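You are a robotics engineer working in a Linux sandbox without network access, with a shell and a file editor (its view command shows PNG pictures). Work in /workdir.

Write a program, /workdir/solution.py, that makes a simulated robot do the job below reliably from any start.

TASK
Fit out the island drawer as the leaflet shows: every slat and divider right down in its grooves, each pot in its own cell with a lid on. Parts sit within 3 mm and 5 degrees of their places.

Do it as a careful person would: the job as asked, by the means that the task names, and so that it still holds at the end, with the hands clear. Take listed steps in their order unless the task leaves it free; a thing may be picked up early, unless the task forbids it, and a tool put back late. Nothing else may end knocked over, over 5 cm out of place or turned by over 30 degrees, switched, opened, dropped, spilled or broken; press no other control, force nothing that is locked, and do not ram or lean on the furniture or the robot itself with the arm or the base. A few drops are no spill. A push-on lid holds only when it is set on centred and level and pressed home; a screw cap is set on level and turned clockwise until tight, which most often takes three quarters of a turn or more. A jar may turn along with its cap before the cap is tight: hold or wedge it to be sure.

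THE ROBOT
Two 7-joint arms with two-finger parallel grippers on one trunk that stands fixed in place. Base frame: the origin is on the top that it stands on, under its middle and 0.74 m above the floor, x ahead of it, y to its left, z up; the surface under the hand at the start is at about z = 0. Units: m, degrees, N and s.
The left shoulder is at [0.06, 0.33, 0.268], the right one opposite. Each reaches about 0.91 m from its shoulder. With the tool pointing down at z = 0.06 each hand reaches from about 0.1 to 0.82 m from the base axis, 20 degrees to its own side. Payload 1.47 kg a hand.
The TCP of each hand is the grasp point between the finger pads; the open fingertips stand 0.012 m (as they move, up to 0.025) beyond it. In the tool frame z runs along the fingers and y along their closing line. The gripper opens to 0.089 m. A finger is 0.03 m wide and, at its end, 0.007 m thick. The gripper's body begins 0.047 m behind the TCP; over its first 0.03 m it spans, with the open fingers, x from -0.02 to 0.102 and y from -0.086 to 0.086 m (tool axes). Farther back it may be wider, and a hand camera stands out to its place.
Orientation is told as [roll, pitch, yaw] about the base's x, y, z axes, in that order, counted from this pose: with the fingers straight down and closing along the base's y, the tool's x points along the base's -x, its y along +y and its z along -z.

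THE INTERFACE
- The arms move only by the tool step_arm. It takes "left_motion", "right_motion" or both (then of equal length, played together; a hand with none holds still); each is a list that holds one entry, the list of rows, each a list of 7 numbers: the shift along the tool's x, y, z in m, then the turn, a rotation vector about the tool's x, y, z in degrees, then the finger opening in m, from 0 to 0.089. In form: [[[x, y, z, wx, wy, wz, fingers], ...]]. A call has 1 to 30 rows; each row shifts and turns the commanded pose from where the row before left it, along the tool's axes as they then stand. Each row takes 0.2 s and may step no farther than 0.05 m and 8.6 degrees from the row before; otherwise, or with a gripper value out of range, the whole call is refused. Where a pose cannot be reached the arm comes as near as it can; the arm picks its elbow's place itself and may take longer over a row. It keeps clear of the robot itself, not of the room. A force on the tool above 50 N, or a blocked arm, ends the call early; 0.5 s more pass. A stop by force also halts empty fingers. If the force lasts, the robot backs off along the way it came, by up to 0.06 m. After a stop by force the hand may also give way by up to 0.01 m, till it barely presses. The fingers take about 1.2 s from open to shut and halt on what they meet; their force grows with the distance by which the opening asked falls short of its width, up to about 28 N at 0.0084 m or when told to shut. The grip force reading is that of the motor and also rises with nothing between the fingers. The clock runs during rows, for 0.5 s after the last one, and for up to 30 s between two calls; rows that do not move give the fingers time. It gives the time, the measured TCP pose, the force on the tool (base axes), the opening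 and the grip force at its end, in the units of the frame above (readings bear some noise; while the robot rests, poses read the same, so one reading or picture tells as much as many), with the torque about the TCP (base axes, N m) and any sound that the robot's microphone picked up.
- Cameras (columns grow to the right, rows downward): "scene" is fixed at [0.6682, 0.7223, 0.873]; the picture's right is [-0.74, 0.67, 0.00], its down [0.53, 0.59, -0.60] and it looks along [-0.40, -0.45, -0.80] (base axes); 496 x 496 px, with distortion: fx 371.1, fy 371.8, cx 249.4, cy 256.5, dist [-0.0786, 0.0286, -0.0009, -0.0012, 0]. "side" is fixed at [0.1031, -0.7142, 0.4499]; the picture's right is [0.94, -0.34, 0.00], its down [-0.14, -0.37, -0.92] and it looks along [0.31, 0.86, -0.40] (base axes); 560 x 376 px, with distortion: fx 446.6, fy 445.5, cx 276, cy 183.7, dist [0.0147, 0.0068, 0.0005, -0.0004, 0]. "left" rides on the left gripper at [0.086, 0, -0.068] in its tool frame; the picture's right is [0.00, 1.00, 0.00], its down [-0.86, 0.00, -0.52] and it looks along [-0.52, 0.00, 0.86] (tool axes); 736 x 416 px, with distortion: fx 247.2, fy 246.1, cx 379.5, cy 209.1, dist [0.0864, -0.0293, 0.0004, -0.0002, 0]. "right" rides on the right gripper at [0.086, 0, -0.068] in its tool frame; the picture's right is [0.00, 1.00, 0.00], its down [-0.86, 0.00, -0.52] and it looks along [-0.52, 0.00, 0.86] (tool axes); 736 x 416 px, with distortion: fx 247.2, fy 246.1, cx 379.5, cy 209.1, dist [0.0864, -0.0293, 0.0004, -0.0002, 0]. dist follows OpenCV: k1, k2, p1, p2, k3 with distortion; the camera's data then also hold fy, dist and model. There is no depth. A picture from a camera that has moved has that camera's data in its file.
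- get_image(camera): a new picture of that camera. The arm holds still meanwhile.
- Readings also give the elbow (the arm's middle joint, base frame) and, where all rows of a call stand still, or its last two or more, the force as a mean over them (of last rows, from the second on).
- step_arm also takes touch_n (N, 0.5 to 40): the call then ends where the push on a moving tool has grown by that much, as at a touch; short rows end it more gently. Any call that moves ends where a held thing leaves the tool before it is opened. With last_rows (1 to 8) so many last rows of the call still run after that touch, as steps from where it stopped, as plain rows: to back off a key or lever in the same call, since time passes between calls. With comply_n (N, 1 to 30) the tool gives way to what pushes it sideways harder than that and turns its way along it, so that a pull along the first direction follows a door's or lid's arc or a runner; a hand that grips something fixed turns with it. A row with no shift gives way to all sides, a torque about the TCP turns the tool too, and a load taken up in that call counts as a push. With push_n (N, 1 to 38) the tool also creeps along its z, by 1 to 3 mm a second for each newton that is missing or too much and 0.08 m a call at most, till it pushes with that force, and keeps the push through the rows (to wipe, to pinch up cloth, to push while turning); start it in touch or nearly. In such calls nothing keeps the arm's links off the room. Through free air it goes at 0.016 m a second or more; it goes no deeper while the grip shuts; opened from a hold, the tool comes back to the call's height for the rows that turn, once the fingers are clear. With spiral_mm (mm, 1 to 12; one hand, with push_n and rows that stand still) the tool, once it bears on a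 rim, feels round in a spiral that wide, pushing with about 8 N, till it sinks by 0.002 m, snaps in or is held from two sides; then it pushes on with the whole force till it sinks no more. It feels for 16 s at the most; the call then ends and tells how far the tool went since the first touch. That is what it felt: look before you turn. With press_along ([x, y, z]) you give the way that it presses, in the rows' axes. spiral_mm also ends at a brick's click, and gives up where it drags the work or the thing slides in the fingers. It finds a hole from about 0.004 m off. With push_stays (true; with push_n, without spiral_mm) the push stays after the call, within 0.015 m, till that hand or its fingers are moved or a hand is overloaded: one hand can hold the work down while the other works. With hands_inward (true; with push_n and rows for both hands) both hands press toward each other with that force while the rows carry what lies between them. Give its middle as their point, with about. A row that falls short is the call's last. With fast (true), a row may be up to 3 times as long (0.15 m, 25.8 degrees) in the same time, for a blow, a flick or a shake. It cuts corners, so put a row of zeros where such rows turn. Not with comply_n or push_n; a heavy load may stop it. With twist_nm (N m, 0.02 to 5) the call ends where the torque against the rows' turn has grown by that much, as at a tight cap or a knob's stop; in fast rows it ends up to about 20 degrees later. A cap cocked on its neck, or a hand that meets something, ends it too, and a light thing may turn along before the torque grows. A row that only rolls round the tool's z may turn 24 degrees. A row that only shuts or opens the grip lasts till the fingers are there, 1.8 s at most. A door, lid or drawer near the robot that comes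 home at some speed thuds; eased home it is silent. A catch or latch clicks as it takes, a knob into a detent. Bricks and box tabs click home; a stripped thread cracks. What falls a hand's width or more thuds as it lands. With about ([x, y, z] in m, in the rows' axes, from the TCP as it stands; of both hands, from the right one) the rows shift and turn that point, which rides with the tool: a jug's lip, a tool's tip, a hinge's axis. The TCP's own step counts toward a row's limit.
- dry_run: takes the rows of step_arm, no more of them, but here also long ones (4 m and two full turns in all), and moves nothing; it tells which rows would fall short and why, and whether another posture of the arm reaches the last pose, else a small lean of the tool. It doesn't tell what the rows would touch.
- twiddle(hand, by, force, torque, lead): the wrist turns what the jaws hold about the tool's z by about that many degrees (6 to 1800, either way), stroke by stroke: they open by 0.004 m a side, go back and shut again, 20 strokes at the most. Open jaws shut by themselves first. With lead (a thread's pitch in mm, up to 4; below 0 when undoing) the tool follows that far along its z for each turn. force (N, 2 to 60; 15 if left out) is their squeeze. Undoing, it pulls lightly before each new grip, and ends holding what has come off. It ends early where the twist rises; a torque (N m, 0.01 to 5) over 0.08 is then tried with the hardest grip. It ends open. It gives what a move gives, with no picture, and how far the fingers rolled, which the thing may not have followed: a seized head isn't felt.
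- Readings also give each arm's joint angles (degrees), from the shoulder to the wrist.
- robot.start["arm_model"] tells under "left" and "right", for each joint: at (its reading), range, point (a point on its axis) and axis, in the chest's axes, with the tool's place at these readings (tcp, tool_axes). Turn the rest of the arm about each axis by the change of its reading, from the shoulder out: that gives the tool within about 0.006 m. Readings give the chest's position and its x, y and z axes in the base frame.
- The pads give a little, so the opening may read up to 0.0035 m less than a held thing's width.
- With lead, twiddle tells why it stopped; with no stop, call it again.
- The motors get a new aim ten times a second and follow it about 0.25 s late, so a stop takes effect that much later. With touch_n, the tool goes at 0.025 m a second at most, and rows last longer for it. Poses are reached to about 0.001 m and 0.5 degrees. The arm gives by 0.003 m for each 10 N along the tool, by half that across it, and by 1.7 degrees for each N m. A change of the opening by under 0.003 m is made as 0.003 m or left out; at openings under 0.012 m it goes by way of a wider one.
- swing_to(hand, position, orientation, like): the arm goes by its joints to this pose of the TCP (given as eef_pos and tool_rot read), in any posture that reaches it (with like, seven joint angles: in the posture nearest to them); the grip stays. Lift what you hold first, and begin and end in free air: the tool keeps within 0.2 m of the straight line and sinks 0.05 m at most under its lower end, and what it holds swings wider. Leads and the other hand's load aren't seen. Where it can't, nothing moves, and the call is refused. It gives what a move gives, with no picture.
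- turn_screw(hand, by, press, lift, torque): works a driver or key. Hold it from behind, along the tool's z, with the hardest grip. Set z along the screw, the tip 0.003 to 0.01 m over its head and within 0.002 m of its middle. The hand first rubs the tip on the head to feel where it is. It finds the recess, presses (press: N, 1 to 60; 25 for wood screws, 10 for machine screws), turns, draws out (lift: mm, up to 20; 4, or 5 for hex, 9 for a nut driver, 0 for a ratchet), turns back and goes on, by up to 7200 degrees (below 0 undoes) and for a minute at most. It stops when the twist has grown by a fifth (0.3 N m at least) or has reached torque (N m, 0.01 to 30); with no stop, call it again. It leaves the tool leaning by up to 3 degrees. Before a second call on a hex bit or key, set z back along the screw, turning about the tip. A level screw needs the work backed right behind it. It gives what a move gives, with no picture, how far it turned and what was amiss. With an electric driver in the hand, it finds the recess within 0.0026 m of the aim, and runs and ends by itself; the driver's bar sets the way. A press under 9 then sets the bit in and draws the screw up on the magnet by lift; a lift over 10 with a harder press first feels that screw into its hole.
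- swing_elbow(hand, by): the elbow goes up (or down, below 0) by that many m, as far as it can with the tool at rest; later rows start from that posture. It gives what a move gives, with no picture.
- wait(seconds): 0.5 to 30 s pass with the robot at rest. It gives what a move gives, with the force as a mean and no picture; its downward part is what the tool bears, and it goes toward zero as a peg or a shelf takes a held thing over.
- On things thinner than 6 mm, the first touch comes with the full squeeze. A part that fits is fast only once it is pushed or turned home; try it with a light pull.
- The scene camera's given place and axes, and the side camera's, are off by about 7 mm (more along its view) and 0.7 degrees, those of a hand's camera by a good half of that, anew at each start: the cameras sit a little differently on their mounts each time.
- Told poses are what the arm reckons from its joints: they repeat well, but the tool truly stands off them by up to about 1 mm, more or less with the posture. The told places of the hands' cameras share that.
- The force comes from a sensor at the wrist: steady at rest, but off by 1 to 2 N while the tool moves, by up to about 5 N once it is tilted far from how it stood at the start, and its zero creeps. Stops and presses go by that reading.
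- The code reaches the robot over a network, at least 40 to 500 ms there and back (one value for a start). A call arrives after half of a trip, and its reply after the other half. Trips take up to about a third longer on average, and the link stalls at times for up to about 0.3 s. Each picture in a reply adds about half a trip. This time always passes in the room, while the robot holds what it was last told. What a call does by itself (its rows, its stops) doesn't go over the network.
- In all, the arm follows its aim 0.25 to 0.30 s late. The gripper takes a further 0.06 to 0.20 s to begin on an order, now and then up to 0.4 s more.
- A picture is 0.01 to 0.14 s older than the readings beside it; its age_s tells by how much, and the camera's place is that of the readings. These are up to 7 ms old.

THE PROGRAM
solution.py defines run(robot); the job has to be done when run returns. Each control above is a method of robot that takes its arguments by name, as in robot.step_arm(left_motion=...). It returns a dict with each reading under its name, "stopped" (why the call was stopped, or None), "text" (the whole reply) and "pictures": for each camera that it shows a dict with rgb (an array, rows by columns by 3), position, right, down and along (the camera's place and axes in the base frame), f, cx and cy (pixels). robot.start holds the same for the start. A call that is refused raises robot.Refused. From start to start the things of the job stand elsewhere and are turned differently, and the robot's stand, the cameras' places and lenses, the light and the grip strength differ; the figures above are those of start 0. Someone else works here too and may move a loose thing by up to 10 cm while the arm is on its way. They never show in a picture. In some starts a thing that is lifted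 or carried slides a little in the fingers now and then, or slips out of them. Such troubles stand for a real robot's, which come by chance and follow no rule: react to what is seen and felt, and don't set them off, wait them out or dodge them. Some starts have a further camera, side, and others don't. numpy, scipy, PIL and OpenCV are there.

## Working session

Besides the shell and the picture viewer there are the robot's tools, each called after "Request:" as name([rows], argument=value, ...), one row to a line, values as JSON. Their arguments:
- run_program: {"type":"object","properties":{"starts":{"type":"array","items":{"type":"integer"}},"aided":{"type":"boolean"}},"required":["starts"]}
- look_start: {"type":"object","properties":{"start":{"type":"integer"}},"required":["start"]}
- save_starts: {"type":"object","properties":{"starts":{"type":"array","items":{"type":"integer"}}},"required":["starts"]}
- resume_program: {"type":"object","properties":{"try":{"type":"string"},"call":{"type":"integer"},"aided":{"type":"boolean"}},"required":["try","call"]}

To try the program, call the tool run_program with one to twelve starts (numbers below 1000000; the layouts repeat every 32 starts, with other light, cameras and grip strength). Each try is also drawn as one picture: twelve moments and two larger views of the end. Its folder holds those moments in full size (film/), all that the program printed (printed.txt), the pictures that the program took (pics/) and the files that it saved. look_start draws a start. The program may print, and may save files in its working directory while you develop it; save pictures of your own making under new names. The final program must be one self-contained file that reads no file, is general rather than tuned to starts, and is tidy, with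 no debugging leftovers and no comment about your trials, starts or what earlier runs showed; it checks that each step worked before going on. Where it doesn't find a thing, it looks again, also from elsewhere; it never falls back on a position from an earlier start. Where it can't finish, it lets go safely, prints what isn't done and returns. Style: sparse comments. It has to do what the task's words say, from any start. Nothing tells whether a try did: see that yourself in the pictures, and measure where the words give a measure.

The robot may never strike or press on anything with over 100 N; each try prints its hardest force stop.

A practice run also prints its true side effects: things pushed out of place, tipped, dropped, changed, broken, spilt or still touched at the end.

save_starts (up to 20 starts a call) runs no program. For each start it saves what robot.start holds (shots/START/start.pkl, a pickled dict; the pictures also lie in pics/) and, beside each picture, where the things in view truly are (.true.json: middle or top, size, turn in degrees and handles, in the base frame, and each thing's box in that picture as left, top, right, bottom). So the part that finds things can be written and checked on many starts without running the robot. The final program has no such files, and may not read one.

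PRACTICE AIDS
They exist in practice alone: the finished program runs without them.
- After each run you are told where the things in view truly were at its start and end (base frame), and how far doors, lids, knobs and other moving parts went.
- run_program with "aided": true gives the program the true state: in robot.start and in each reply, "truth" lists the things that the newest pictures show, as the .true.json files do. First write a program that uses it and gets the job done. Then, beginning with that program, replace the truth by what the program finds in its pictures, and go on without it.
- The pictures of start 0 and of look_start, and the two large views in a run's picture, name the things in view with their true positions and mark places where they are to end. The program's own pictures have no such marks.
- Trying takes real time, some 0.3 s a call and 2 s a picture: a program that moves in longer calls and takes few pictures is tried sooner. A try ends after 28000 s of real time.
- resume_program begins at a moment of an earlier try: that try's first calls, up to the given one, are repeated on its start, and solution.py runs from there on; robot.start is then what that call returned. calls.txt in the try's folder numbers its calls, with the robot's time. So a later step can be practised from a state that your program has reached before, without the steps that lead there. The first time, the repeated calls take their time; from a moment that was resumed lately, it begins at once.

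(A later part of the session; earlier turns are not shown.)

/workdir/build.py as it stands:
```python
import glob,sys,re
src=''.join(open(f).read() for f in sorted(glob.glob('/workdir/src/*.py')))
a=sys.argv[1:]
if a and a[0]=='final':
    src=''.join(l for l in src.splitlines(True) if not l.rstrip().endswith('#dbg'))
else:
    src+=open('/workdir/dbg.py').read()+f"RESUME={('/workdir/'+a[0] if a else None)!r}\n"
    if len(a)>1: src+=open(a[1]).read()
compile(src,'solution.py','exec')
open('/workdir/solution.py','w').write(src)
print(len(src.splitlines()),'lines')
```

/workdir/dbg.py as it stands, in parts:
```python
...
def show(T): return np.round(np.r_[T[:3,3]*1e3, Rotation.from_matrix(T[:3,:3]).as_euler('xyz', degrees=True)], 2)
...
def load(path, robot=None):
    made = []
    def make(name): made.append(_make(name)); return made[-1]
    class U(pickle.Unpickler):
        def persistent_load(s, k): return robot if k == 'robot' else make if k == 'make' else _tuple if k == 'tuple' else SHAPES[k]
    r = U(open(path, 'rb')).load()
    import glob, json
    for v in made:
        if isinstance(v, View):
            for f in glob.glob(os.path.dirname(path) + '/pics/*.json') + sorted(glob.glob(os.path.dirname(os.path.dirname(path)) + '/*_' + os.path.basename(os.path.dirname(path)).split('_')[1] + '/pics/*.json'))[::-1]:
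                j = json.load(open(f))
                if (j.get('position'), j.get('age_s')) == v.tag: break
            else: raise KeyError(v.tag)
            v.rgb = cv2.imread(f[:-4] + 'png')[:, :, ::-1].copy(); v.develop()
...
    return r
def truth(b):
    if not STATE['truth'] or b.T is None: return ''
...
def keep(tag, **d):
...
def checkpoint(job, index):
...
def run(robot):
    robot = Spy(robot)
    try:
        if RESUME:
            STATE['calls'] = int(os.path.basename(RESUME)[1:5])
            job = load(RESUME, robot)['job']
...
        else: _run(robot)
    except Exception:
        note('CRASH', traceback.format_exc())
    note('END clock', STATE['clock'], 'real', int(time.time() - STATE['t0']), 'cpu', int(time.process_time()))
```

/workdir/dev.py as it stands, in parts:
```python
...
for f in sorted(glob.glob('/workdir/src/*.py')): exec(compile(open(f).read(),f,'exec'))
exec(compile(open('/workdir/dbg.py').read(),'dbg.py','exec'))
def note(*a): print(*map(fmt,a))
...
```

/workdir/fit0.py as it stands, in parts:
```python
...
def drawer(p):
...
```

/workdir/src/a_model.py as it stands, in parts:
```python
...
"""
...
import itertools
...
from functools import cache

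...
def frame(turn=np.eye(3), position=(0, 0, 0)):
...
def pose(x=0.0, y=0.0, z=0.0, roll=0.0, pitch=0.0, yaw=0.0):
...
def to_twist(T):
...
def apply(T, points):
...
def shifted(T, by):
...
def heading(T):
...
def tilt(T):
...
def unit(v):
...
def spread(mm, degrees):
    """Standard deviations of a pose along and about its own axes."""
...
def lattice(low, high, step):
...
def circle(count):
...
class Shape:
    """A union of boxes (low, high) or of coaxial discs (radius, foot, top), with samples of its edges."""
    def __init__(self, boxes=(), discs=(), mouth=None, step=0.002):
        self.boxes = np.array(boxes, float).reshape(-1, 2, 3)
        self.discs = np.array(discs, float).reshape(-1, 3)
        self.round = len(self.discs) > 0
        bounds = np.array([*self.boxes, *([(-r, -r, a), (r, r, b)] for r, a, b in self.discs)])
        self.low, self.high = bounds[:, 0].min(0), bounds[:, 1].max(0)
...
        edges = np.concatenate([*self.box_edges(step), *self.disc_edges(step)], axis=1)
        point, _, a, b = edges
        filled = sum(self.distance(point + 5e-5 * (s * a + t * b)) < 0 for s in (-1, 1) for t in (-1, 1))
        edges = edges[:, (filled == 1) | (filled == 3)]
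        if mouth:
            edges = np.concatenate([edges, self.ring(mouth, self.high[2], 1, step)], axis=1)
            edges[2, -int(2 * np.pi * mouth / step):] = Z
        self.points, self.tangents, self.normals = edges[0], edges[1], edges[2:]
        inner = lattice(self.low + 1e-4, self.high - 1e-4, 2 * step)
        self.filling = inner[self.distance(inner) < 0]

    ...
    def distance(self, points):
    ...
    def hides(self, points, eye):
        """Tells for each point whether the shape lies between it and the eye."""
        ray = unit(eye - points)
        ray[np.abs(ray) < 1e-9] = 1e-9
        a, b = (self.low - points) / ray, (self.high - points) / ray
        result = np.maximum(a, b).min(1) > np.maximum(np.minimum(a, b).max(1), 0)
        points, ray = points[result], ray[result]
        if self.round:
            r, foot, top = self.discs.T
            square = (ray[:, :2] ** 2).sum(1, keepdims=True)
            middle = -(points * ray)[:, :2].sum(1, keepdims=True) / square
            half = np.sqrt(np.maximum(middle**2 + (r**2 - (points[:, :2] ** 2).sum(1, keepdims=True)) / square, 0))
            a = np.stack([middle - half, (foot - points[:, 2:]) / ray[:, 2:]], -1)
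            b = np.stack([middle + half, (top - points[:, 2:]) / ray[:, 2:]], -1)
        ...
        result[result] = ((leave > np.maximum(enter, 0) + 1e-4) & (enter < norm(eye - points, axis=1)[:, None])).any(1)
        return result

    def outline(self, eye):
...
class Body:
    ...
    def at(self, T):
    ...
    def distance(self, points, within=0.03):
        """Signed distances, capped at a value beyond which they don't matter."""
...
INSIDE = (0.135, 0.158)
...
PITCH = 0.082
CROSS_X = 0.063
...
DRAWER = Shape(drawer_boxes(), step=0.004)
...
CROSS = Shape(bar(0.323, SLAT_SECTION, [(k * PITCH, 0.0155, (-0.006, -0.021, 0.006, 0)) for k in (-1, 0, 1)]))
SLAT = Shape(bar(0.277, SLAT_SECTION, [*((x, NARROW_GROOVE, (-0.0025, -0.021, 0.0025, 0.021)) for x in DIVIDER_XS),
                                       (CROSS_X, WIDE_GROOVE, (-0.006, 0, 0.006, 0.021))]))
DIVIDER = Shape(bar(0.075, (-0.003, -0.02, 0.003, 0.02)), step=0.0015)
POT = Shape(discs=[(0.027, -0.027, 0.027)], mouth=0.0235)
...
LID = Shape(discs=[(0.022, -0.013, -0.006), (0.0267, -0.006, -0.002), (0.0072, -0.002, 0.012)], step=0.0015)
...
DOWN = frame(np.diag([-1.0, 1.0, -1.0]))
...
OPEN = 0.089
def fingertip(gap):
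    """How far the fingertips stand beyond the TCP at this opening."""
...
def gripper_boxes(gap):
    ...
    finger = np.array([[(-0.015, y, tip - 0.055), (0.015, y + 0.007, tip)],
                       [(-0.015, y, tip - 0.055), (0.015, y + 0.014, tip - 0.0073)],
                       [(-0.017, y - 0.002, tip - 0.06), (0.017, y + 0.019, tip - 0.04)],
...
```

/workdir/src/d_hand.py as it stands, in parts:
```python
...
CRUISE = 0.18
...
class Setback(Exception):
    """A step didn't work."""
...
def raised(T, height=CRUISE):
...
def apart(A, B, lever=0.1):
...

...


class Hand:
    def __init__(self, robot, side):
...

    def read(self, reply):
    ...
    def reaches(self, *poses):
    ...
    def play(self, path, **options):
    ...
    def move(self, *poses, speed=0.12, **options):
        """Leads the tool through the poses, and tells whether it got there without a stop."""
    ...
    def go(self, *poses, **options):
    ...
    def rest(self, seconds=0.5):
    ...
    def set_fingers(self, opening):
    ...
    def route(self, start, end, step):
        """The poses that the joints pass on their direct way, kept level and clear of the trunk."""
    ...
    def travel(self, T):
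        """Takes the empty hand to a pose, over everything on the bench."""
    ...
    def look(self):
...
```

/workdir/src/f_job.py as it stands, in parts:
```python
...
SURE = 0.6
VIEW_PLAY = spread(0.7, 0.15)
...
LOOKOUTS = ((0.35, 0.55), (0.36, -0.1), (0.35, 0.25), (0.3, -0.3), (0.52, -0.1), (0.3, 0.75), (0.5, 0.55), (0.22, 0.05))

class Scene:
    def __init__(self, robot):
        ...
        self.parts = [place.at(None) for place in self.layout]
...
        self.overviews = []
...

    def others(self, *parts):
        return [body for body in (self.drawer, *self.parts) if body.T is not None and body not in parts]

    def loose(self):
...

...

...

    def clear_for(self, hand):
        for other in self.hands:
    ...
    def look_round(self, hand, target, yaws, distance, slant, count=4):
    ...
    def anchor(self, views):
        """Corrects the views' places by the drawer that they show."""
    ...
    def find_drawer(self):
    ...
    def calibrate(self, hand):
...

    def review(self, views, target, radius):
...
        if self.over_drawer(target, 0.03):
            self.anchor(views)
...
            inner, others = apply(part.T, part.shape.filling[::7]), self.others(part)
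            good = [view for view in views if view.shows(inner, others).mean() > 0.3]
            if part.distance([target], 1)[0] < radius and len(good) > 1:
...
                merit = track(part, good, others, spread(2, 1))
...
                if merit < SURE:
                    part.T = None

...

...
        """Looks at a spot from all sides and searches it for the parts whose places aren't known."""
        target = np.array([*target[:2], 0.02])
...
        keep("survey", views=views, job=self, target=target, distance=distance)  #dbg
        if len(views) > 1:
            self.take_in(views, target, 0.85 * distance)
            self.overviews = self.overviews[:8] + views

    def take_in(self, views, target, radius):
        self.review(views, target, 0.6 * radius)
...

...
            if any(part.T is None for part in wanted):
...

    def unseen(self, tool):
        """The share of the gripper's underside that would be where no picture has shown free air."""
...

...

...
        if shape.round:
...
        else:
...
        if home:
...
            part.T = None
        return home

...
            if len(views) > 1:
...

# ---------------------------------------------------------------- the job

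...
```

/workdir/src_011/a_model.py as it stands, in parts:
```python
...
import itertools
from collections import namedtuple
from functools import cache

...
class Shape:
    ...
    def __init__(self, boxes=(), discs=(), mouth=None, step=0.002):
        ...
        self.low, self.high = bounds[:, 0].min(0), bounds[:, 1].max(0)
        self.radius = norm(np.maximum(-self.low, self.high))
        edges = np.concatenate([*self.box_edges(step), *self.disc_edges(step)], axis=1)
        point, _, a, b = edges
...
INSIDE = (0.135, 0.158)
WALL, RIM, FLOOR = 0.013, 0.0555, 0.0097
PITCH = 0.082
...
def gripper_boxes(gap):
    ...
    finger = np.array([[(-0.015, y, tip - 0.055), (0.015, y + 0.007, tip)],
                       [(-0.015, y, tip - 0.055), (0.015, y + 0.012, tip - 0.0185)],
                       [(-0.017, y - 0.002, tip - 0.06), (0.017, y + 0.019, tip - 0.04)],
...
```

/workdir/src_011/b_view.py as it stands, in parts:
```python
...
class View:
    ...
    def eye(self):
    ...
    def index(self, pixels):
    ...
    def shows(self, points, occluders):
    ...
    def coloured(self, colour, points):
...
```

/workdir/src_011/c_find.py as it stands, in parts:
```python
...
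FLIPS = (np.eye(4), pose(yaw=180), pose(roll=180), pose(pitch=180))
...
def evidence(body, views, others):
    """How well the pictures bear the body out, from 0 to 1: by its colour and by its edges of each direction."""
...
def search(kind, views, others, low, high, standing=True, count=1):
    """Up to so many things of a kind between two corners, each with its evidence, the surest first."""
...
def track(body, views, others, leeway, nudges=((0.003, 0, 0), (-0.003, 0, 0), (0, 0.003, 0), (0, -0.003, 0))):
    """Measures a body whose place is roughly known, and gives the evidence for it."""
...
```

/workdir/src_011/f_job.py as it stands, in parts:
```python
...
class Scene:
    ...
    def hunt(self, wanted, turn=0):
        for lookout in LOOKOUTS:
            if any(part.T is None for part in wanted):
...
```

```bash
cd /workdir && cp -r src src_011 && python3 - <<'E'
import re
def sub(f,a,b,n=1):
    s=open(f).read(); assert s.count(a)>=1,(f,a); open(f,'w').write(s.replace(a,b) if n==0 else s.replace(a,b,n))
f='src/a_model.py'
sub(f,"WALL, RIM, FLOOR = 0.013, 0.0555, 0.0097","WALL, RIM, FLOOR = 0.013, 0.0558, 0.01\nSLAT_TOP = FLOOR + 0.042")
sub(f,"(0.015, y + 0.012, tip - 0.0185)]","(0.015, y + 0.014, tip - 0.0073)]")
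sub(f,"from collections import namedtuple\n","from collections import Counter, namedtuple\nfrom contextlib import suppress\n")
sub(f,"import itertools\n","import heapq\nimport itertools\n")
sub(f,"        self.radius = norm(np.maximum(-self.low, self.high))\n","        self.corners = lattice(self.low, self.high, 1)\n        self.radius = norm(self.corners, axis=1).max()\n")
E
cat > src/e_grip.py <<'E'


# ---------------------------------------------------------------- grips and feeding in

# T is the tool's pose in the part's frame, width what the fingers close on, room how far each stands off before.
Grip = namedtuple("Grip", "T width room cost")


def grips_at(tips, width, cost):
    T = tips @ DOWN @ pose(z=-fingertip(width))
    return [Grip(T, width, min(0.007, (OPEN - width) / 2), cost), Grip(T, width, 0.0035, cost + 1.5)]


@cache
def top_grips(shape):
    """The grips with which a part can be put in."""
    top, grips = shape.high[2], []
    if shape.round:
        width, depths = (0.054, (0.013, 0.01, 0.0065)) if shape is POT else (0.015, (0.0115,))
        for yaw, depth in itertools.product(range(0, 360, 15), depths):
            grips += grips_at(pose(z=top - depth, yaw=yaw), width, (depths[0] - depth) * 200)
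        return grips
    offsets, depths = ((0, -0.014, 0.014), (0.019, 0.01)) if shape is DIVIDER else (np.arange(-3, 4) * 0.02, (0.025, 0.014))
    for x, yaw, pitch, depth in itertools.product(offsets, (0, 180), (0, -12, 12, -24, 24), depths):
        cost = 8 * abs(x) / shape.high[0] + abs(pitch) / 10 + (depths[0] - depth) * 300
        grips += grips_at(pose(x, 0, top - depth, pitch=pitch, yaw=yaw), 2 * shape.high[1], cost)
    return grips


@cache
def all_grips(shape):
    """Grips from every side, for a part that has fallen or is hemmed in."""
    if shape.round:
        sides = [pose(pitch=pitch, yaw=yaw) for yaw in range(0, 360, 30) for pitch in np.arange(90, 271, 22.5)]
        sides += [pose(roll=roll, yaw=yaw) for yaw in range(0, 360, 30) for roll in (90, -90) if shape is POT]
    else:
        sides = [pose(roll=roll) @ pose(yaw=yaw) for roll in range(0, 360, 90) for yaw in range(0, 360, 90)]
    grips = list(top_grips(shape))
    for side in sides:
        across = side[:3, 1]
        width = 2 * (shape.high[0] if shape.round else np.abs(across) @ shape.high)
        if shape.round:
            tips = [(pose(z=-0.01 if shape is POT else -0.004) @ side @ pose(z=z), 200 * z + 2) for z in (-0.01, -0.006, -0.002)]
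        else:
            length, _, top = np.abs(side[:3, :3]).T @ shape.high
            deepest = min(0.02, 2 * top - 0.0012)
            offsets = np.arange(-int(length / 0.02), int(length / 0.02) + 1) * 0.02
            tips = [(side @ pose(x, 0, top - share * deepest + 0.015 * abs(np.sin(np.radians(pitch))), pitch=pitch),
                     3 * abs(x) / length + abs(pitch) / 10 + 6 * (1 - share))
                    for x, pitch, share in itertools.product(offsets, (0, -20, 20), (1, 0.6))]
        grips += [grip for T, cost in tips if width < 0.08 for grip in grips_at(T, width, cost + 2)]
    return grips


def from_top(grip):
    return grip.T[2, 2] < -0.85


def likenesses(shape):
    """The turns about its upright that leave a shape as it was."""
    return [pose(yaw=yaw) for yaw in range(0, 360, 90 if shape.round else 360 if shape is SLAT else 180)]


def stance(body):
    """The body's pose with its top up where that is a matter of choice, and level if it is nearly so."""
    T = body.T @ FLIPS[2] if body.shape is DIVIDER and body.T[2, 2] < 0 else body.T
    if tilt(T) < 4 and abs(T[2, 0]) * body.shape.high[0] < 0.002:
        return pose(*T[:3, 3], yaw=0 if body.shape.round else heading(T))
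    if body.shape.round:
        return pose(*T[:3, 3], pitch=tilt(T), yaw=np.degrees(np.arctan2(T[1, 2], T[0, 2])))
    return T


@cache
def gripper_points(gap):
    return np.vstack([lattice(low, high, 0.006 if high[2] > -0.01 else 0.02) for low, high in gripper_boxes(gap)])


def gripper(tool, gap):
    return Body("gripper", Shape(gripper_boxes(gap), step=0.02), None, tool)


def clearance(tool, gap, bodies):
    points = apply(tool, gripper_points(gap))
    points = points[points[:, 2] < tool[2, 3] + 0.13]
    near = [body for body in bodies if norm((body.T - tool)[:3, 3]) < body.shape.radius + 0.2]
    return min(np.min(gaps, initial=0.01) for gaps in [points[:, 2] + 0.001, *(body.distance(points, 0.01) for body in near)])


class Feed:
    """Lowers a held part to its seat, working it about where it catches."""

    def __init__(self, hand, goal, hold):
        self.hand, self.goal, self.hold, self.shape = hand, goal, hold, hand.load.shape
        self.unloaded = hand.wrench

    @property
    def left(self):
        return (self.hand.T - self.goal @ self.hold)[2, 3]

    def bearing(self):
        """How hard the part is held up, and at which end, from -1 to 1."""
        wrench = self.hand.wrench - self.unloaded
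        up, lopsided = wrench[2], -wrench[3:] @ self.goal[:3, 1] / self.shape.high[0]
        up = max(0.4 * up + 0.6 * abs(lopsided), up - 0.7) if self.shape in (SLAT, CROSS) else up - 0.7
        return up, np.clip(lopsided / max(up, 1), -1, 1)

    def hover(self, height):
        self.hand.go(shifted(self.goal @ self.hold, height * Z), speed=0.04)

    def lower(self, height, force, speed=0.006):
        """Goes down, yielding to a push from the side or else making up for the arm's own drift."""
        aside = (self.hand.wrench - self.unloaded)[:3] * (1, 1, 0)
        if norm(aside) > 1.5 and not self.shape.round:
            now = self.hand.T @ inv(self.hold)
            self.goal = shifted(self.goal, (now - self.goal)[:3, 3] * (1, 1, 0) + 0.0001 * aside + 0.0002 * unit(aside))
        drift = (self.goal @ self.hold - self.hand.T)[:3, 3] * (0.7, 0.7, 0)
        free = self.hand.move(shifted(self.hand.aim, drift + (height - self.left) * Z), speed=speed, touch_n=force)
        self.tell("lower", round(height * 1e3), int(free))  #dbg
        return free

    def work(self, size):
        """Wags the caught end while sinking, and draws it inward or, if it isn't known, to and fro."""
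        (up, end), centre = self.bearing(), self.hand.aim @ inv(self.hold)
        share = np.linspace(0, 1, 30)[1:]
        known = self.shape is not DIVIDER and abs(end) > 0.5
        along = np.minimum(0.003 * share, 0.0008) if known else size * np.sin(2 * np.pi * share)
        along, across = along * (-1 if end > 0 else 1), min(1.2 * size, 0.002) * np.sin(6 * np.pi * share)
        sink, turn = max(0, 0.0018 - 0.0003 * up) * share, np.degrees(across * end / max(self.shape.high[0], 0.08))
        path = [centre @ pose(x, y, -z, yaw=yaw) @ self.hold for x, y, z, yaw in zip(along, across, sink, turn)]
        self.hand.play([*path, path[-1]])
        self.goal = self.goal @ pose(x=along[-1])
        self.tell("work", size)  #dbg

    def bar(self):
        self.hover(min(self.left, RIM - FLOOR + 0.007))
        self.lower(min(self.left, RIM - FLOOR + 0.001), 5)
        catches = clear = 0
        while catches < 6 and clear < 6:
            wary = clear < 2 or self.left > SLAT_TOP - FLOOR - 0.003
            free = self.lower(self.left - 0.003, 5) if wary else self.lower(-0.004, 5 + catches, 0.012)
            if self.left < 0.0018:
                return True
            clear += 1
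            if not free or self.bearing()[0] > 0.6:
                self.work(0.001 + 0.0004 * catches)
                catches, clear = catches + 1, 0
        return False

    def pot(self, lowest):
        self.hover(min(self.left, RIM - FLOOR + 0.018))
        for height, speed in ((0.014, 0.015), (lowest + 0.005, 0.008), (lowest, 0.006)):
            if self.left > height and not self.lower(height, 3, speed):
                break
        return self.left < 0.015

    def lid(self):
        """Tries round about till the plug goes into the mouth and the flange bears."""
        centre = self.goal
        for offset in (np.zeros(3), *0.0015 * circle(5)):
            self.goal = shifted(centre, offset)
            self.hover(min(self.left + 0.003, 0.018))
            self.lower(min(self.left, 0.01), 2.5)
            if self.lower(-0.006, 2.5, 0.005):
                return False
            if self.left < 0.0035:
                return True
        return False
    def tell(self, *a): note("  ", *a, show(inv(self.goal) @ self.hand.T @ inv(self.hold))[[0, 1, 2, 5]], self.hand.wrench - self.unloaded, np.array(self.bearing()))  #dbg
E
python3 - <<'E'
s=open('/workdir/src/f_job.py').read()
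def cut(a,b,new):
    global s
    i=s.index(a); j=s.index(b,i) if b else len(s); s=s[:i]+new+s[j:]
cut("        self.overviews = []","    def clear_for",'''        self.seated = {}
        self.overviews = []
        self.turn = 0

    def others(self, *parts):
        return [body for body in (self.drawer, *self.parts) if body.T is not None and body not in parts]

    def loose(self):
        return [part for part in self.parts if part not in self.seated.values()]

    def vacant(self):
        return [place for place in self.layout if place not in self.seated]

    def over_drawer(self, points, margin=0.0):
        return (np.abs(apply(inv(self.drawer.T), points)[..., :2]) < DRAWER.high[:2] + margin).all(-1)

''')
cut("    def review(","    def take_in",'''    def review(self, views, target, radius):
        """Measures the loose parts round the target again, and forgets those that aren't there."""
        if self.over_drawer(target, 0.03):
            self.anchor(views)
        for part in self.others(self.drawer, *self.seated.values()):
            inner, others = apply(part.T, part.shape.filling[::7]), self.others(part)
            good = [view for view in views if view.shows(inner, others).mean() > 0.3]
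            if part.distance([target], 1)[0] < radius and len(good) > 1:
                part.T = stance(part)
                merit = track(part, good, others, spread(2, 1))
                note("  review", part.name, round(merit, 2), show(part.T), truth(part)) if merit < 0.7 else 0  #dbg
                if merit < SURE:
                    part.T = None

    def handiest(self, point):
        return min(self.hands, key=lambda hand: abs(hand.stretch(point) - 0.4))

    def survey(self, target, distance=0.35):
        """Looks at a spot from all sides and searches it for the parts whose places aren't known."""
        target = np.array([*target[:2], 0.02])
        views = self.look_round(self.handiest(target), target, QUARTERS + self.turn, distance, 18)
        keep("survey", views=views, job=self, target=target, distance=distance)  #dbg
        if len(views) > 1:
            self.take_in(views, target, 0.85 * distance)
            self.overviews = self.overviews[:8] + views

''')
cut("    def hunt(","    def unseen",'''    def hunt(self, wanted):
        for lookout in LOOKOUTS:
            if any(part.T is None for part in wanted):
                self.survey(lookout)

''')
s=s.replace('VIEW_PLAY = spread(0.7, 0.15)\n','VIEW_PLAY = spread(0.7, 0.15)\nQUARTERS = np.array([0, 90, 180, -90])\n')
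cut("\n\n# ---------------------------------------------------------------- the job",None,'''
    def free_spots(self, part, attitude):
        """Poses for the part on bare bench, the nearest to the drawer first."""
        low, step, counts = np.array([0.15, -0.45, 0]), 0.01, (55, 130, 1)
        cells = low + step * np.indices(counts).reshape(3, -1).T
        bare = np.any([view.coloured("bench", cells) for view in self.overviews], axis=0)
        for body in self.others(part):
            bare &= body.distance(cells + 0.01 * Z) > 0.01
        room = step * cv2.distanceTransform(np.pad(bare.reshape(counts[:2]), 20).astype(np.uint8), cv2.DIST_L2, 3)
        for cell, yaw in itertools.product(sorted(cells[bare], key=lambda cell: norm(cell - self.drawer.T[:3, 3])), QUARTERS):
            T = pose(*cell, yaw=yaw) @ attitude
            points = apply(T, part.shape.points[::9])
            if room[tuple(np.round((points - low)[:, :2] / step + 20).astype(int).T)].min() > 0.04:
                yield shifted(T, -points[:, 2].min() * Z)

    def sits(self, part, place, views):
        """Measures a part that should be in its place, forgets it if it isn't there, and tells whether it is home."""
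        shape, goal = part.shape, self.drawer.T @ place.T
        part.T = goal
        if shape.round:
            merit = track(part, views, self.others(part), spread(3, 3) if shape is LID else spread((3, 3, 0.5), 0.3))
        else:
            merit = track(part, views, self.others(part), spread((0.3, 0.2, 2), (0.2, 1, 0.2)), (0.003 * Z, 0.006 * Z))
        off = inv(goal) @ part.T
        raised_by = off[2, 3] + abs(off[2, 0]) * shape.high[0]
        centred = norm(off[:2, 3]) < (0.0018 if shape is POT else 0.0024 if shape is LID else 0.004)
        home = merit > SURE - 0.1 and centred and raised_by < 0.0027 and tilt(off) < 4
        note(" sits", self.layout.index(place), home, round(merit, 2), show(off), truth(part))  #dbg
        if home:
            part.T = shifted(goal, (part.T - goal)[:3, 3] * (1, 1, 0) * shape.round)
        elif merit < SURE + 0.15:
            part.T = None
        return home

    def confirm(self, hand, part, place):
        """Looks closely at a part in its place, from more sides if in doubt."""
        self.seated.pop(place, None)
        target, views = (self.drawer.T @ place.T)[:3, 3], []
        for yaw in (heading(hand.T @ DOWN), heading(hand.T @ DOWN) + 180):
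            views += self.look_round(hand, target, QUARTERS + yaw, 0.21, 20, 2)
            keep("placed", views=views, job=self, part=part, place=place)  #dbg
            if len(views) > 1:
                part.T = self.drawer.T @ place.T
                self.anchor(views)
                if self.sits(part, place, views):
                    self.seated[place] = part
                    return
        if part.T is None:
            self.survey(target, 0.28)

    def inspect(self):
        """Checks again all that was put in, a closed pot by its lid, and tells whether the drawer is complete."""
        centre = self.drawer.T[:3, 3]
        hand = self.handiest(centre)
        views = self.look_round(hand, centre, QUARTERS, 0.27, 18)
        keep("inspect", views=views, job=self)  #dbg
        if views:
            self.anchor(views)
        for place, part in list(self.seated.items()):
            closed = any(lid.shape is LID and lid is not place and norm((lid.T - place.T)[:2, 3]) < 0.01 for lid in self.seated)
            if not closed and not (views and self.sits(part, place, views)):
                self.confirm(hand, part, place)
        return not self.vacant()


# ---------------------------------------------------------------- the job

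Plan = namedtuple("Plan", "hand part grip goal")
MEETING = (0.37, 0, 0.24)
TRIES = 9


class Job(Scene):
    def __init__(self, robot):
        super().__init__(robot)
        self.botched = []
        self.handled = None

    def ways_to_take(self, part, stand, grips, extra):
        for grip in grips:
            tool = stand @ grip.T
            if tool[2, 2] < -0.6 or extra:
                free = clearance(tool, grip.width + 2 * grip.room, [*self.others(part), *extra])
                if free > (0.006 if extra else 0):
                    wariness = sum(3 * np.exp(-apart(tool, T, 0.02) / 0.03) for T in self.botched)
                    risk = 0 if extra else 4 * self.unseen(tool) + 8 * (1 + tool[2, 2]) + max(0, 0.005 - free) * 600
                    yield grip.cost + wariness + risk, grip

    def plans(self, stands, goals, grips, hands, extra=()):
        """Ways to take one of the parts from where it stands to one of the goals, the best first."""
        queue = []
        for part, stand in stands.items():
            for (cost, grip), goal, hand in itertools.product(self.ways_to_take(part, stand, grips, extra), goals or [stand], hands):
                stretch = max(hand.stretch(T[:3, 3]) for T in (stand, goal))
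                cost += 2 * stretch + 20 * max(0, stretch - 0.62) + 0.02 * norm(to_twist(inv(stand) @ goal)[3:])
                heapq.heappush(queue, (cost, len(queue), False, Plan(hand, part, grip, goal)))
        while queue:
            cost, order, checked, plan = heapq.heappop(queue)
            take, put = stands[plan.part] @ plan.grip.T, plan.goal @ plan.grip.T
            if checked:
                yield plan
            elif plan.hand.reaches(put, take, raised(put), lookout(take)):
                short = self.shortfall(put, plan.grip, plan.part) if goals else 0
                if short < (0.008 if plan.part.shape is POT else 0.001):
                    heapq.heappush(queue, (cost + 100 * short, order, True, plan))

    def shortfall(self, tool, grip, part):
        """How far above this pose the fingers have to stay so as to open freely."""
        heights = np.arange(0, 0.01, 0.001)
        return next((z for z in heights if clearance(shifted(tool, z * Z), grip.width + 0.008, self.others(part)) > 0.001), 0.01)

    def take(self, hand, part, grip, extra=()):
        """Comes down on the part in two steps, measuring it at each, and grips it."""
        self.handled, views, others = part, [], [*self.others(part), *extra]
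        origin = part.T  #dbg
        leeway = spread(3, 2) if tilt(part.T) > 0.1 else spread((1, 1, 0.3), (0.05, 0.05, 1))
        leeway[5] *= 0.001 if part.shape.round else 1
        for near in (False, True):
            above = part.T @ grip.T @ pose(z=-0.05)
            hand.go(above) if near else hand.travel(lookout(part.T @ grip.T))
            if hand.opening < OPEN:
                hand.set_fingers(OPEN)
            views.append(hand.look())
            track(part, views, others, leeway)
            merit = evidence(part, views[-1:], others)
            note(" hover", round(merit, 2), show(inv(origin) @ part.T), truth(part))  #dbg
            if merit < SURE - 0.1:
                keep("moved", views=views, job=self, part=part)  #dbg
                raise Setback("it isn't where it was")
        hand.set_fingers(grip.width + 2 * grip.room)
        tool = part.T @ grip.T
        above = tool @ pose(z=-0.045)
        self.botched.append(tool)
        if not hand.move(above, tool, touch_n=4, speed=0.025) and apart(hand.T, tool) > 0.003:
            hand.move(above, speed=0.05)
            raise Setback("the fingers met something")
        hand.set_fingers(0)
        off = to_twist(inv(tool) @ hand.T)
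        note(" grip", hand.gap, off[:3] * 1e3)  #dbg
        if not -0.0035 < hand.gap - grip.width < 0.002:
            hand.set_fingers(max(hand.gap, grip.width) + 2 * grip.room)
            hand.move(above, speed=0.05)
            raise Setback("the fingers missed it")
        self.botched.pop()
        hand.load, hand.grip = part, grip._replace(T=grip.T @ pose(off[0], 0, off[2]))

    def carry(self, hand, goal):
        """Brings the load over the goal, no higher than it takes to clear everything."""
        part, start, end = hand.load, hand.aim, goal @ hand.grip.T
        hanging = max(T[2, 3] - apply(T @ inv(hand.grip.T), part.shape.corners)[:, 2].min() for T in (start, end))
        tallest = max(apply(body.T, body.shape.points)[:, 2].max() for body in self.others(part))
        height = max(tallest + hanging + 0.028, start[2, 3], end[2, 3])
        stops = start, end = raised(start, height), raised(end, height)
        hand.go(start, speed=0.05)
        if part.shape in (SLAT, CROSS):
            outward = [(T[:3, 3] - hand.chain.shoulder) * (1, 1, 0) for T in stops]
            stops = [shifted(T, np.clip(norm(v), 0.28, 0.38) * unit(v) - v) for T, v in zip(stops, outward)]
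        hand.go(stops[0], *hand.route(*stops, 10), end)

    def release(self, hand, back=0.04):
        hand.load.T, hand.load = hand.T @ inv(hand.grip.T), None
        hand.set_fingers(hand.grip.width + 0.008)
        hand.move(hand.aim @ pose(z=-back), speed=0.05)

    def square_up(self, hand, goal):
        """Stands the held bar on an edge that runs its way, which levels it and tells how low it hangs."""
        shape, perch = hand.load.shape, inv(self.drawer.T) @ goal
        if shape is SLAT:
            perch[1, 3] = (INSIDE[1] + WALL / 2) * (1 if perch[1, 3] > -0.01 and hand.side == "left" else -1)
        else:
            perch[0, 3] = CROSS_X if shape is DIVIDER else INSIDE[0] + WALL / 2
        perch[2, 3] = (SLAT_TOP if shape is DIVIDER else RIM) - shape.low[2]
        perch = self.drawer.T @ perch
        self.carry(hand, perch)
        if hand.move(shifted(perch @ hand.grip.T, -0.015 * Z), speed=0.014, touch_n=7):
            raise Setback("it found nothing to stand on")
        hand.rest()
        held = hand.T @ inv(hand.grip.T)
        note(" touch", round((perch - held)[2, 3] * 1e3, 1), hand.wrench)  #dbg
        hand.grip = hand.grip._replace(T=inv(pose(*held[:2, 3], perch[2, 3], yaw=heading(held))) @ hand.T)
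        end = shifted(goal @ hand.grip.T, (RIM - FLOOR + 0.02) * Z)
        hand.go(raised(hand.aim, end[2, 3]), end, speed=0.08)

    def measure_load(self, hand):
        """The tool's pose in the frame of its load, from a picture that also shows the drawer."""
        part, view = hand.load, hand.look()
        part.T = view.tool @ inv(hand.grip.T)
        self.anchor([view])
        part.T = view.tool @ inv(hand.grip.T)
        expected = part.T  #dbg
        if part.shape.round:
            leeway, nudges = spread((0.5, 0.5, 3), 0.3), np.outer((-0.003, -0.006, -0.009), Z)
        else:
            leeway, nudges = spread((2, 0.5, 0.1), (0.2, 0.03, 0.3)), np.outer((-0.003, 0.003), part.T[:3, 0])
        merit = track(part, [view], self.others(part), leeway, nudges)
        note(" inhand", round(merit, 2), show(inv(expected) @ part.T), truth(part), hand.gap)  #dbg
        keep("inhand", view=view, job=self, part=part, grip=hand.grip.T)  #dbg
        if not part.shape.round:
            part.T[2, 3] = (hand.T @ inv(hand.grip.T))[2, 3]
        return inv(part.T) @ hand.T

    def put_in(self, hand, goal):
        part = hand.load
        off = apply(part.T, part.shape.corners) - apply(goal, part.shape.corners)
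        entered = np.abs(off[:, :2]).max() < 0.01 and off[:, 2].max() < (0.005 if part.shape is LID else 0.035)
        for attempt in range(3):
            if entered and not attempt:
                hand.go(shifted(hand.aim, 0.003 * Z))
            elif part.shape.round:
                self.carry(hand, goal)
            else:
                self.square_up(hand, goal)
            feed = Feed(hand, goal, self.measure_load(hand))
            if part.shape is POT:
                done = feed.pot(self.shortfall(shifted(goal @ feed.hold, -0.003 * Z), hand.grip, part) - 0.003)
            else:
                done = feed.lid() if part.shape is LID else feed.bar()
            if done:
                hand.grip = hand.grip._replace(T=feed.hold)
                return self.release(hand)
        raise Setback("it won't go in")

    def set_aside(self, hand):
        """Sets the load down on bare bench, upright if the grip allows, or failing that on what is under it."""
        part, grip = hand.load, hand.grip
        attitude = np.eye(4) if from_top(grip) else frame((DOWN @ inv(grip.T))[:3, :3])
        spots = itertools.islice(self.free_spots(part, attitude), 0, 4000, 5)
        spot = next((T for T in spots if self.unseen(T @ grip.T) < 0.03 and hand.reaches(T @ grip.T, raised(T @ grip.T))), None)
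        note("ASIDE", spot is not None and show(spot))  #dbg
        if spot is not None:
            with suppress(Setback):
                self.carry(hand, spot)
        if hand.load:
            drop = apply(hand.aim @ inv(grip.T), part.shape.points)[:, 2].min()
            if hand.move(shifted(hand.aim, min(0, 0.012 - drop) * Z), speed=0.025, touch_n=4):
                hand.move(shifted(hand.aim, -0.03 * Z), speed=0.008, touch_n=4)
            self.release(hand)

    def meetings(self, giver, grip):
        """Poses in front of the chest in which the giver can offer a part with its top toward the other hand."""
        outward = np.sign(giver.chain.shoulder[1])
        for lean, spin in itertools.product((45, 60, 75, 90), range(0, 360, 45)):
            T = frame((pose(roll=-outward * lean) @ pose(yaw=spin) @ DOWN @ inv(grip.T))[:3, :3], MEETING)
            offered = -outward * T[1, 2] > 0.4 and abs(T[0, 2]) < 0.4 and tilt(T) < lean + 10
            if offered and giver.reaches(T @ grip.T, T @ grip.T @ pose(z=-0.1)):
                yield T

    def stand_up(self, parts):
        """Stands one of the parts on bare bench, by way of the other hand if it can't be taken by its top."""
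        for part in parts:
            part.T = stance(part)
            for giver, _, grip, _ in itertools.islice(self.plans({part: part.T}, [], all_grips(part.shape), self.hands), 40):
                if from_top(grip):
                    note("RESTAGE", part.name, giver.side, show(part.T), show(grip.T @ DOWN))  #dbg
                    self.clear_for(giver)
                    self.take(giver, part, grip)
                    return self.set_aside(giver)
                taker = next(hand for hand in self.hands if hand is not giver)
                for T in self.meetings(giver, grip):
                    holder = [gripper(T @ grip.T, grip.width + 0.008)]
                    for onward in self.plans({part: T}, [], top_grips(part.shape), [taker], holder):
                        note("HANDOVER", part.name, giver.side, show(part.T), show(part.T @ grip.T @ DOWN), grip.width, show(T), show(onward.grip.T @ DOWN))  #dbg
                        self.clear_for(giver)
                        self.take(giver, part, grip)
                        self.carry(giver, T)
                        part.T = giver.T @ inv(giver.grip.T)
                        self.take(taker, part, onward.grip, holder)
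                        self.release(giver, 0.1)
                        self.clear_for(taker)
                        return self.set_aside(taker)
        self.handled = parts[0]
        raise Setback("the fingers can't get at it")

    def goal(self, place):
        """Where to put a part: a lid goes nearly over its pot's middle."""
        T = self.drawer.T @ place.T
        for pot in self.seated.values():
            off = (pot.T - T)[:3, 3] * (1, 1, 0)
            if place.shape is LID and pot.shape is POT and norm(off) < 0.01:
                T = shifted(T, 0.7 * off)
        return T

    def install(self, place):
        """Puts a part into the place, or makes one ready. What lies astray on the drawer comes first."""
        wanted = [part for part in self.loose() if part.name == place.name]
        self.hunt(wanted)
        known = self.others(self.drawer, *self.seated.values())
        parts = [part for part in known if self.over_drawer(apply(part.T, part.shape.points), -0.003).any()]
        parts = parts or [part for part in known if part in wanted]
        if not parts:
            raise Setback("none is to be seen")
        stands = {part: stance(part) for part in parts if part in wanted}
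        goals = [self.goal(place) @ turn for turn in likenesses(place.shape)]
        for hand, part, grip, goal in self.plans(stands, goals, top_grips(place.shape), self.hands):
            note("==", self.layout.index(place), place.name, hand.side, show(part.T), show(grip.T @ DOWN), grip.room, round(heading(goal)))  #dbg
            part.T = stands[part]
            self.clear_for(hand)
            self.take(hand, part, grip)
            self.put_in(hand, goal)
            return self.confirm(hand, part, place)
        self.stand_up(parts)
        self.find_again()

    def let_go(self):
        for hand in self.hands:
            with suppress(Setback):
                if hand.load:
                    with suppress(Setback):
                        self.clear_for(hand)
                    self.set_aside(hand)

    def find_again(self):
        part, self.handled = self.handled, None
        if part in self.loose() and part.T is not None:
            spot, part.T = part.T[:3, 3], None
            self.survey(spot, 0.28)

    def recover(self):
        """Frees the hands and takes stock anew, from other sides than before."""
        at_drawer = any(self.over_drawer(hand.T[:3, 3], 0.05) for hand in self.hands)
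        self.turn += 40
        self.let_go()
        self.find_again()
        if at_drawer:
            for spot in LOOKOUTS[:3]:
                self.survey(spot)
            self.inspect()

    def do(self):
        if self.drawer.T is None:  #dbg
            self.prepare()  #dbg
        tries = Counter()
        while self.vacant() or not self.inspect():
            place = self.vacant()[0]
            tries[place] += 1
            if tries[place] > TRIES:
                return
            checkpoint(self, self.layout.index(place))  #dbg
            try:
                self.install(place)
            except Setback as reason:
                print(f"{place.name}: {reason}")
                note("SETBACK", reason, *[show(hand.T) for hand in self.hands if apart(hand.T, hand.berth) > 0.02], self.handled and truth(self.handled))  #dbg
                with suppress(Setback):
                    self.recover()

    def prepare(self):
        self.find_drawer()
        for hand in self.hands:
            self.calibrate(hand)
        self.hunt(self.parts)

    def finish(self):
        self.let_go()
        for hand in self.hands:
            with suppress(Setback):
                hand.travel(hand.berth)
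        missing = Counter(place.name for place in self.vacant())
        print("Not done: " + ", ".join(f"{count} x {name}" for name, count in missing.items()) if missing else "The drawer is fitted out.")


def run(robot):
    job = Job(robot)
    try:
        job.prepare()
        job.do()
    except Setback as reason:
        print(f"Stopped: {reason}")
    finally:
        job.finish()
''')
s=s.replace("for lookout in LOOKOUTS:","for spot in LOOKOUTS:").replace("self.survey(lookout)","self.survey(spot)")
open('/workdir/src/f_job.py','w').write(s)
s=open('/workdir/src/d_hand.py').read()
s=s.replace('''class Hand:''','''def lookout(tool):
    """Where the hand first looks at what it is going to grip."""
    return tool @ pose(z=-0.12) if tool[2, 3] > CRUISE else shifted(tool @ pose(z=-0.05), 0.08 * Z)


class Hand:''',1)
open('/workdir/src/d_hand.py','w').write(s)
s=open('/workdir/dbg.py').read()
s=s.replace("(experiment if 'experiment' in globals() else Job.do)(job)","(experiment if 'experiment' in globals() else Job.do)(job); job.finish()")
s=s.replace("    return r\ndef truth","    for j in made:\n        if isinstance(j, Job) and not hasattr(j, 'seated'):\n            j.turn, j.handled, j.seated = 0, None, {}\n            for pl in j.layout:\n                for p in j.parts:\n                    if p.name == pl.name and p.T is not None and norm((p.T - j.drawer.T @ pl.T)[:3, 3]) < .006: j.seated[pl] = p; p.T = p.T if p.shape.round else j.drawer.T @ pl.T\n    return r\ndef truth")
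open('/workdir/dbg.py','w').write(s)
E
python3 build.py
cat > t13.py <<'E'
from dev import *
import collections
out=collections.defaultdict(list)
def note(*a): global last; last=a
for s in (8,9,22,31):
  for f in sorted(glob.glob(f'runs/011_start{s}/k*_placed.pkl')):
    d=load(f);j=d['job'];part=d['part']
    place=min(j.layout,key=lambda p:norm((j.drawer.T@p.T-d['goal'])[:3,3])+(p.name!=part.name))
    j.anchor(d['views'])
    r=j.sits(part,place,d['views']);k=part.name.split()[-1];out[k].append(np.r_[r,last[3],last[4]])
    if not r: print(f,last[1:5])
    for tag,dT in (('low5',pose(z=-.005)),('low20',pose(z=-.02)),('tilt',pose(z=-.004,pitch=np.degrees(.004/part.shape.high[0])))):
        fake=place.at(place.T@dT); j.layout.append(fake)
        out[k+tag].append(np.r_[j.sits(part,fake,d['views']),last[3],last[4]]); j.layout.pop()
for k,v in out.items():
    v=np.array(v);print(k,len(v),'pass',v[:,0].sum(),'merit',v[:,1].min(),v[:,1].max(),'mean',v[:,2:7].mean(0),'std',v[:,2:7].std(0))
E
time python3 t13.py
```

```text
1541 lines
 sits 0 True 0.84 [-0.15 -0.27 -0.35 -0.07 -0.06 0] Traceback (most recent call last):
  File "/workdir/t13.py", line 10, in <module>
    r=j.sits(part,place,d['views']);k=part.name.split()[-1];out[k].append(np.r_[r,last[3],last[4]])
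                                                                                  ^^^^
NameError: name 'last' is not defined. Did you mean: 'list'?

real	0m1.047s
user	0m1.213s
sys	0m0.116s
```

```bash
cd /workdir && sed -i 's/^def note(\*a): global last; last=a/def mynote(*a): global last; last=a\nimport dev; dev.note=mynote/' t13.py && time python3 t13.py
```

```text
runs/011_start9/k0460_placed.pkl (11, np.False_, np.float64(0.96), array([ 1.82,  0.03, -0.42,  0.01, -0.11,  0.  ]))
runs/011_start9/k0515_placed.pkl (13, np.False_, np.float64(0.92), array([ 2.93, -0.8 ,  0.85,  0.21, -1.07, -0.  ]))
runs/011_start9/k0574_placed.pkl (15, np.False_, np.float64(0.92), array([ 3.79,  0.31,  0.86, -0.19, -1.39,  0.  ]))
runs/011_start9/k0603_placed.pkl (15, np.False_, np.float64(0.93), array([ 3.6 ,  0.31,  0.22,  0.1 , -1.36, -0.  ]))
runs/011_start9/k0633_placed.pkl (16, np.False_, np.float64(0.83), array([ 1.57,  2.78,  0.38, -0.01,  0.06, -0.  ]))
runs/011_start9/k0705_placed.pkl (16, np.False_, np.float64(0.52), array([ 3.92, -0.35,  0.68, -1.72,  0.16,  0.01]))
runs/011_start22/k0179_placed.pkl (0, np.False_, np.float64(0.51), array([-0.03,  0.77,  8.36, -0.1 ,  1.18,  0.35]))
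runs/011_start22/k0707_placed.pkl (12, np.False_, np.float64(0.98), array([-2.07, -0.02, -0.41,  0.06, -0.04, -0.  ]))
runs/011_start31/k0488_placed.pkl (12, np.False_, np.float64(0.97), array([-2.15,  0.6 , -0.34,  0.01, -0.13, -0.  ]))
runs/011_start31/k0518_placed.pkl (13, np.False_, np.float64(0.88), array([ 2.72,  0.56,  0.57,  0.57, -0.45, -0.  ]))
runs/011_start31/k0576_placed.pkl (15, np.False_, np.float64(0.92), array([ 3.48,  0.27,  0.22,  0.92, -0.88, -0.01]))
slat 17 pass 16.0 merit 0.51 0.96 mean [ 0.31  0.04  0.06 -0.05  0.  ] std [0.47 0.36 2.12 0.13 0.31]
slatlow5 17 pass 0.0 merit 0.42 0.96 mean [ 0.3   0.02  4.57 -0.05 -0.06] std [0.46 0.34 0.63 0.13 0.1 ]
slatlow20 17 pass 8.0 merit 0.33 0.66 mean [ 0.23  0.02  3.97 -0.02  0.14] std [0.39 0.23 4.73 0.08 0.7 ]
slattilt 17 pass 0.0 merit 0.42 0.96 mean [ 0.22  0.02  3.63 -0.05 -1.59] std [0.47 0.34 0.77 0.13 0.16]
divider 20 pass 20.0 merit 0.56 0.96 mean [-0.04  0.09  0.13 -0.02 -0.27] std [0.1  0.32 0.71 0.09 0.41]
dividerlow5 20 pass 0.0 merit 0.67 0.97 mean [-0.05  0.11  4.74 -0.02 -0.3 ] std [0.08 0.32 0.88 0.07 0.43]
dividerlow20 20 pass 0.0 merit 0.48 0.77 mean [ 0.    0.04  4.73 -0.01 -0.18] std [0.01 0.37 0.88 0.13 0.3 ]
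dividertilt 20 pass 1.0 merit 0.67 0.95 mean [-0.21  0.09  3.14 -0.04 -1.54] std [0.27 0.32 0.63 0.1  0.55]
pot 16 pass 13.0 merit 0.86 0.98 mean [ 0.13  0.03 -0.26  0.05 -0.05] std [1.11 0.63 0.23 0.05 0.06]
potlow5 16 pass 0.0 merit 0.84 0.97 mean [ 0.05  0.01  3.1   0.04 -0.09] std [1.03 0.68 0.25 0.12 0.09]
potlow20 16 pass 0.0 merit 0.33 0.56 mean [-0.73 -0.34  0.25 -0.    0.01] std [2.12 2.21 0.08 0.05 0.05]
pottilt 16 pass 1.0 merit 0.56 0.76 mean [-3.49 -0.11  0.34  0.   -0.1 ] std [0.92 0.78 0.25 0.04 0.05]
lid 19 pass 12.0 merit 0.52 0.93 mean [ 1.76  0.51  0.39  0.24 -0.55] std [1.38 0.91 0.31 0.6  0.44]
lidlow5 19 pass 0.0 merit 0.53 0.94 mean [ 1.8   0.55  5.05  0.37 -0.45] std [1.46 0.89 0.65 0.45 0.35]
lidlow20 19 pass 0.0 merit 0.26 0.63 mean [0.28 1.15 4.01 1.07 0.  ] std [2.54 1.97 5.17 1.7  1.93]
lidtilt 19 pass 0.0 merit 0.54 0.95 mean [ 1.16  0.53  4.36  0.31 -8.02] std [1.42 0.91 0.35 0.52 1.71]
real	0m59.378s
user	0m59.426s
sys	0m1.016s
```

```bash
cd /workdir && python3 - <<'E'
s=open('src/f_job.py').read()
s=s.replace("spread((0.3, 0.2, 2), (0.2, 1, 0.2)), (0.003 * Z, 0.006 * Z))","spread((0.3, 0.2, 2), (0.2, 1, 0.2)),\n                          np.outer((0.003, 0.007, 0.014, 0.021), Z))")
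open('src/f_job.py','w').write(s)
E
cat > sum.py <<'E'
import sys,glob,re,numpy as np
np.set_printoptions(suppress=True,precision=2,linewidth=170)
S={}
for d in sorted(glob.glob(f'runs/{sys.argv[1]}_*'),key=lambda d:int(d.split('start')[1])):
    L=open(d+'/log.txt').read().split('\n');out=[];cur=''
    for i,l in enumerate(L):
        w=l.split()
        if len(w)<2: continue
        if w[1]=='==': cur=w[2];n=0;wk=0
        if w[1] in('SETBACK','REFUSED','STOP','SOUND','RESTAGE','HANDOVER','ASIDE'): out.append(f'{w[0]}#{cur} '+' '.join(w[2:] if w[1] in('SETBACK','STOP') else w[1:])[:(60 if 'slipped' in l else 45)])
        if w[1]=='sits':
            v=[float(x) for x in re.search(r'\[(.*?)\]',l)[1].split()]
            if w[3]=='False': out.append(f'{w[0]} sits#{w[2]} {w[4]} {v[:3]}')
            if w[2]==cur: S.setdefault('slat' if int(cur)<4 else 'div' if int(cur)<9 else 'pot' if int(cur)<13 else 'lid',[]).append([float(w[4])]+v[:3]); 
        if w[1]=='work':
            wk+=1
            if wk==3: out.append(f'{w[0]}#{cur} 3works')
        if w[1]=='touch' and abs(float(w[2]))>2.5: out.append(f'{w[0]}#{cur} slid {w[2]}')
        if w[1]=='inhand':
            n+=1
            v=[float(x) for x in re.search(r'\[(.*?)\]',l)[1].split()]
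            if n>1 or abs(v[2])>2.5 or abs(v[0])>1.8 or float(w[2])<.45: out.append(f'{w[0]}#{cur} inhand{n} {w[2]} {v[0]},{v[2]} '+' '.join(re.findall(r'true\[.*?\]',l)))
        if w[1]=='END': out.append((L[i-2][:90]+' ' if 'CRASH' in ''.join(L) else 'OK ' if 'fitted out' in open(d+'/printed.txt').read() else 'FAIL ')+' '.join(w[3::2]))
    print(d[9:],f"works {sum(' work ' in l for l in L)}:",' | '.join(o for o in out if 'held thing' not in o))
for k,v in S.items():
    v=np.array(v);print(k,len(v),'min',v[:,0].min(),'mean',np.median(v[:,1:],0),'std',v[:,1:].std(0))
E
python3 build.py
```

```text
1542 lines
```

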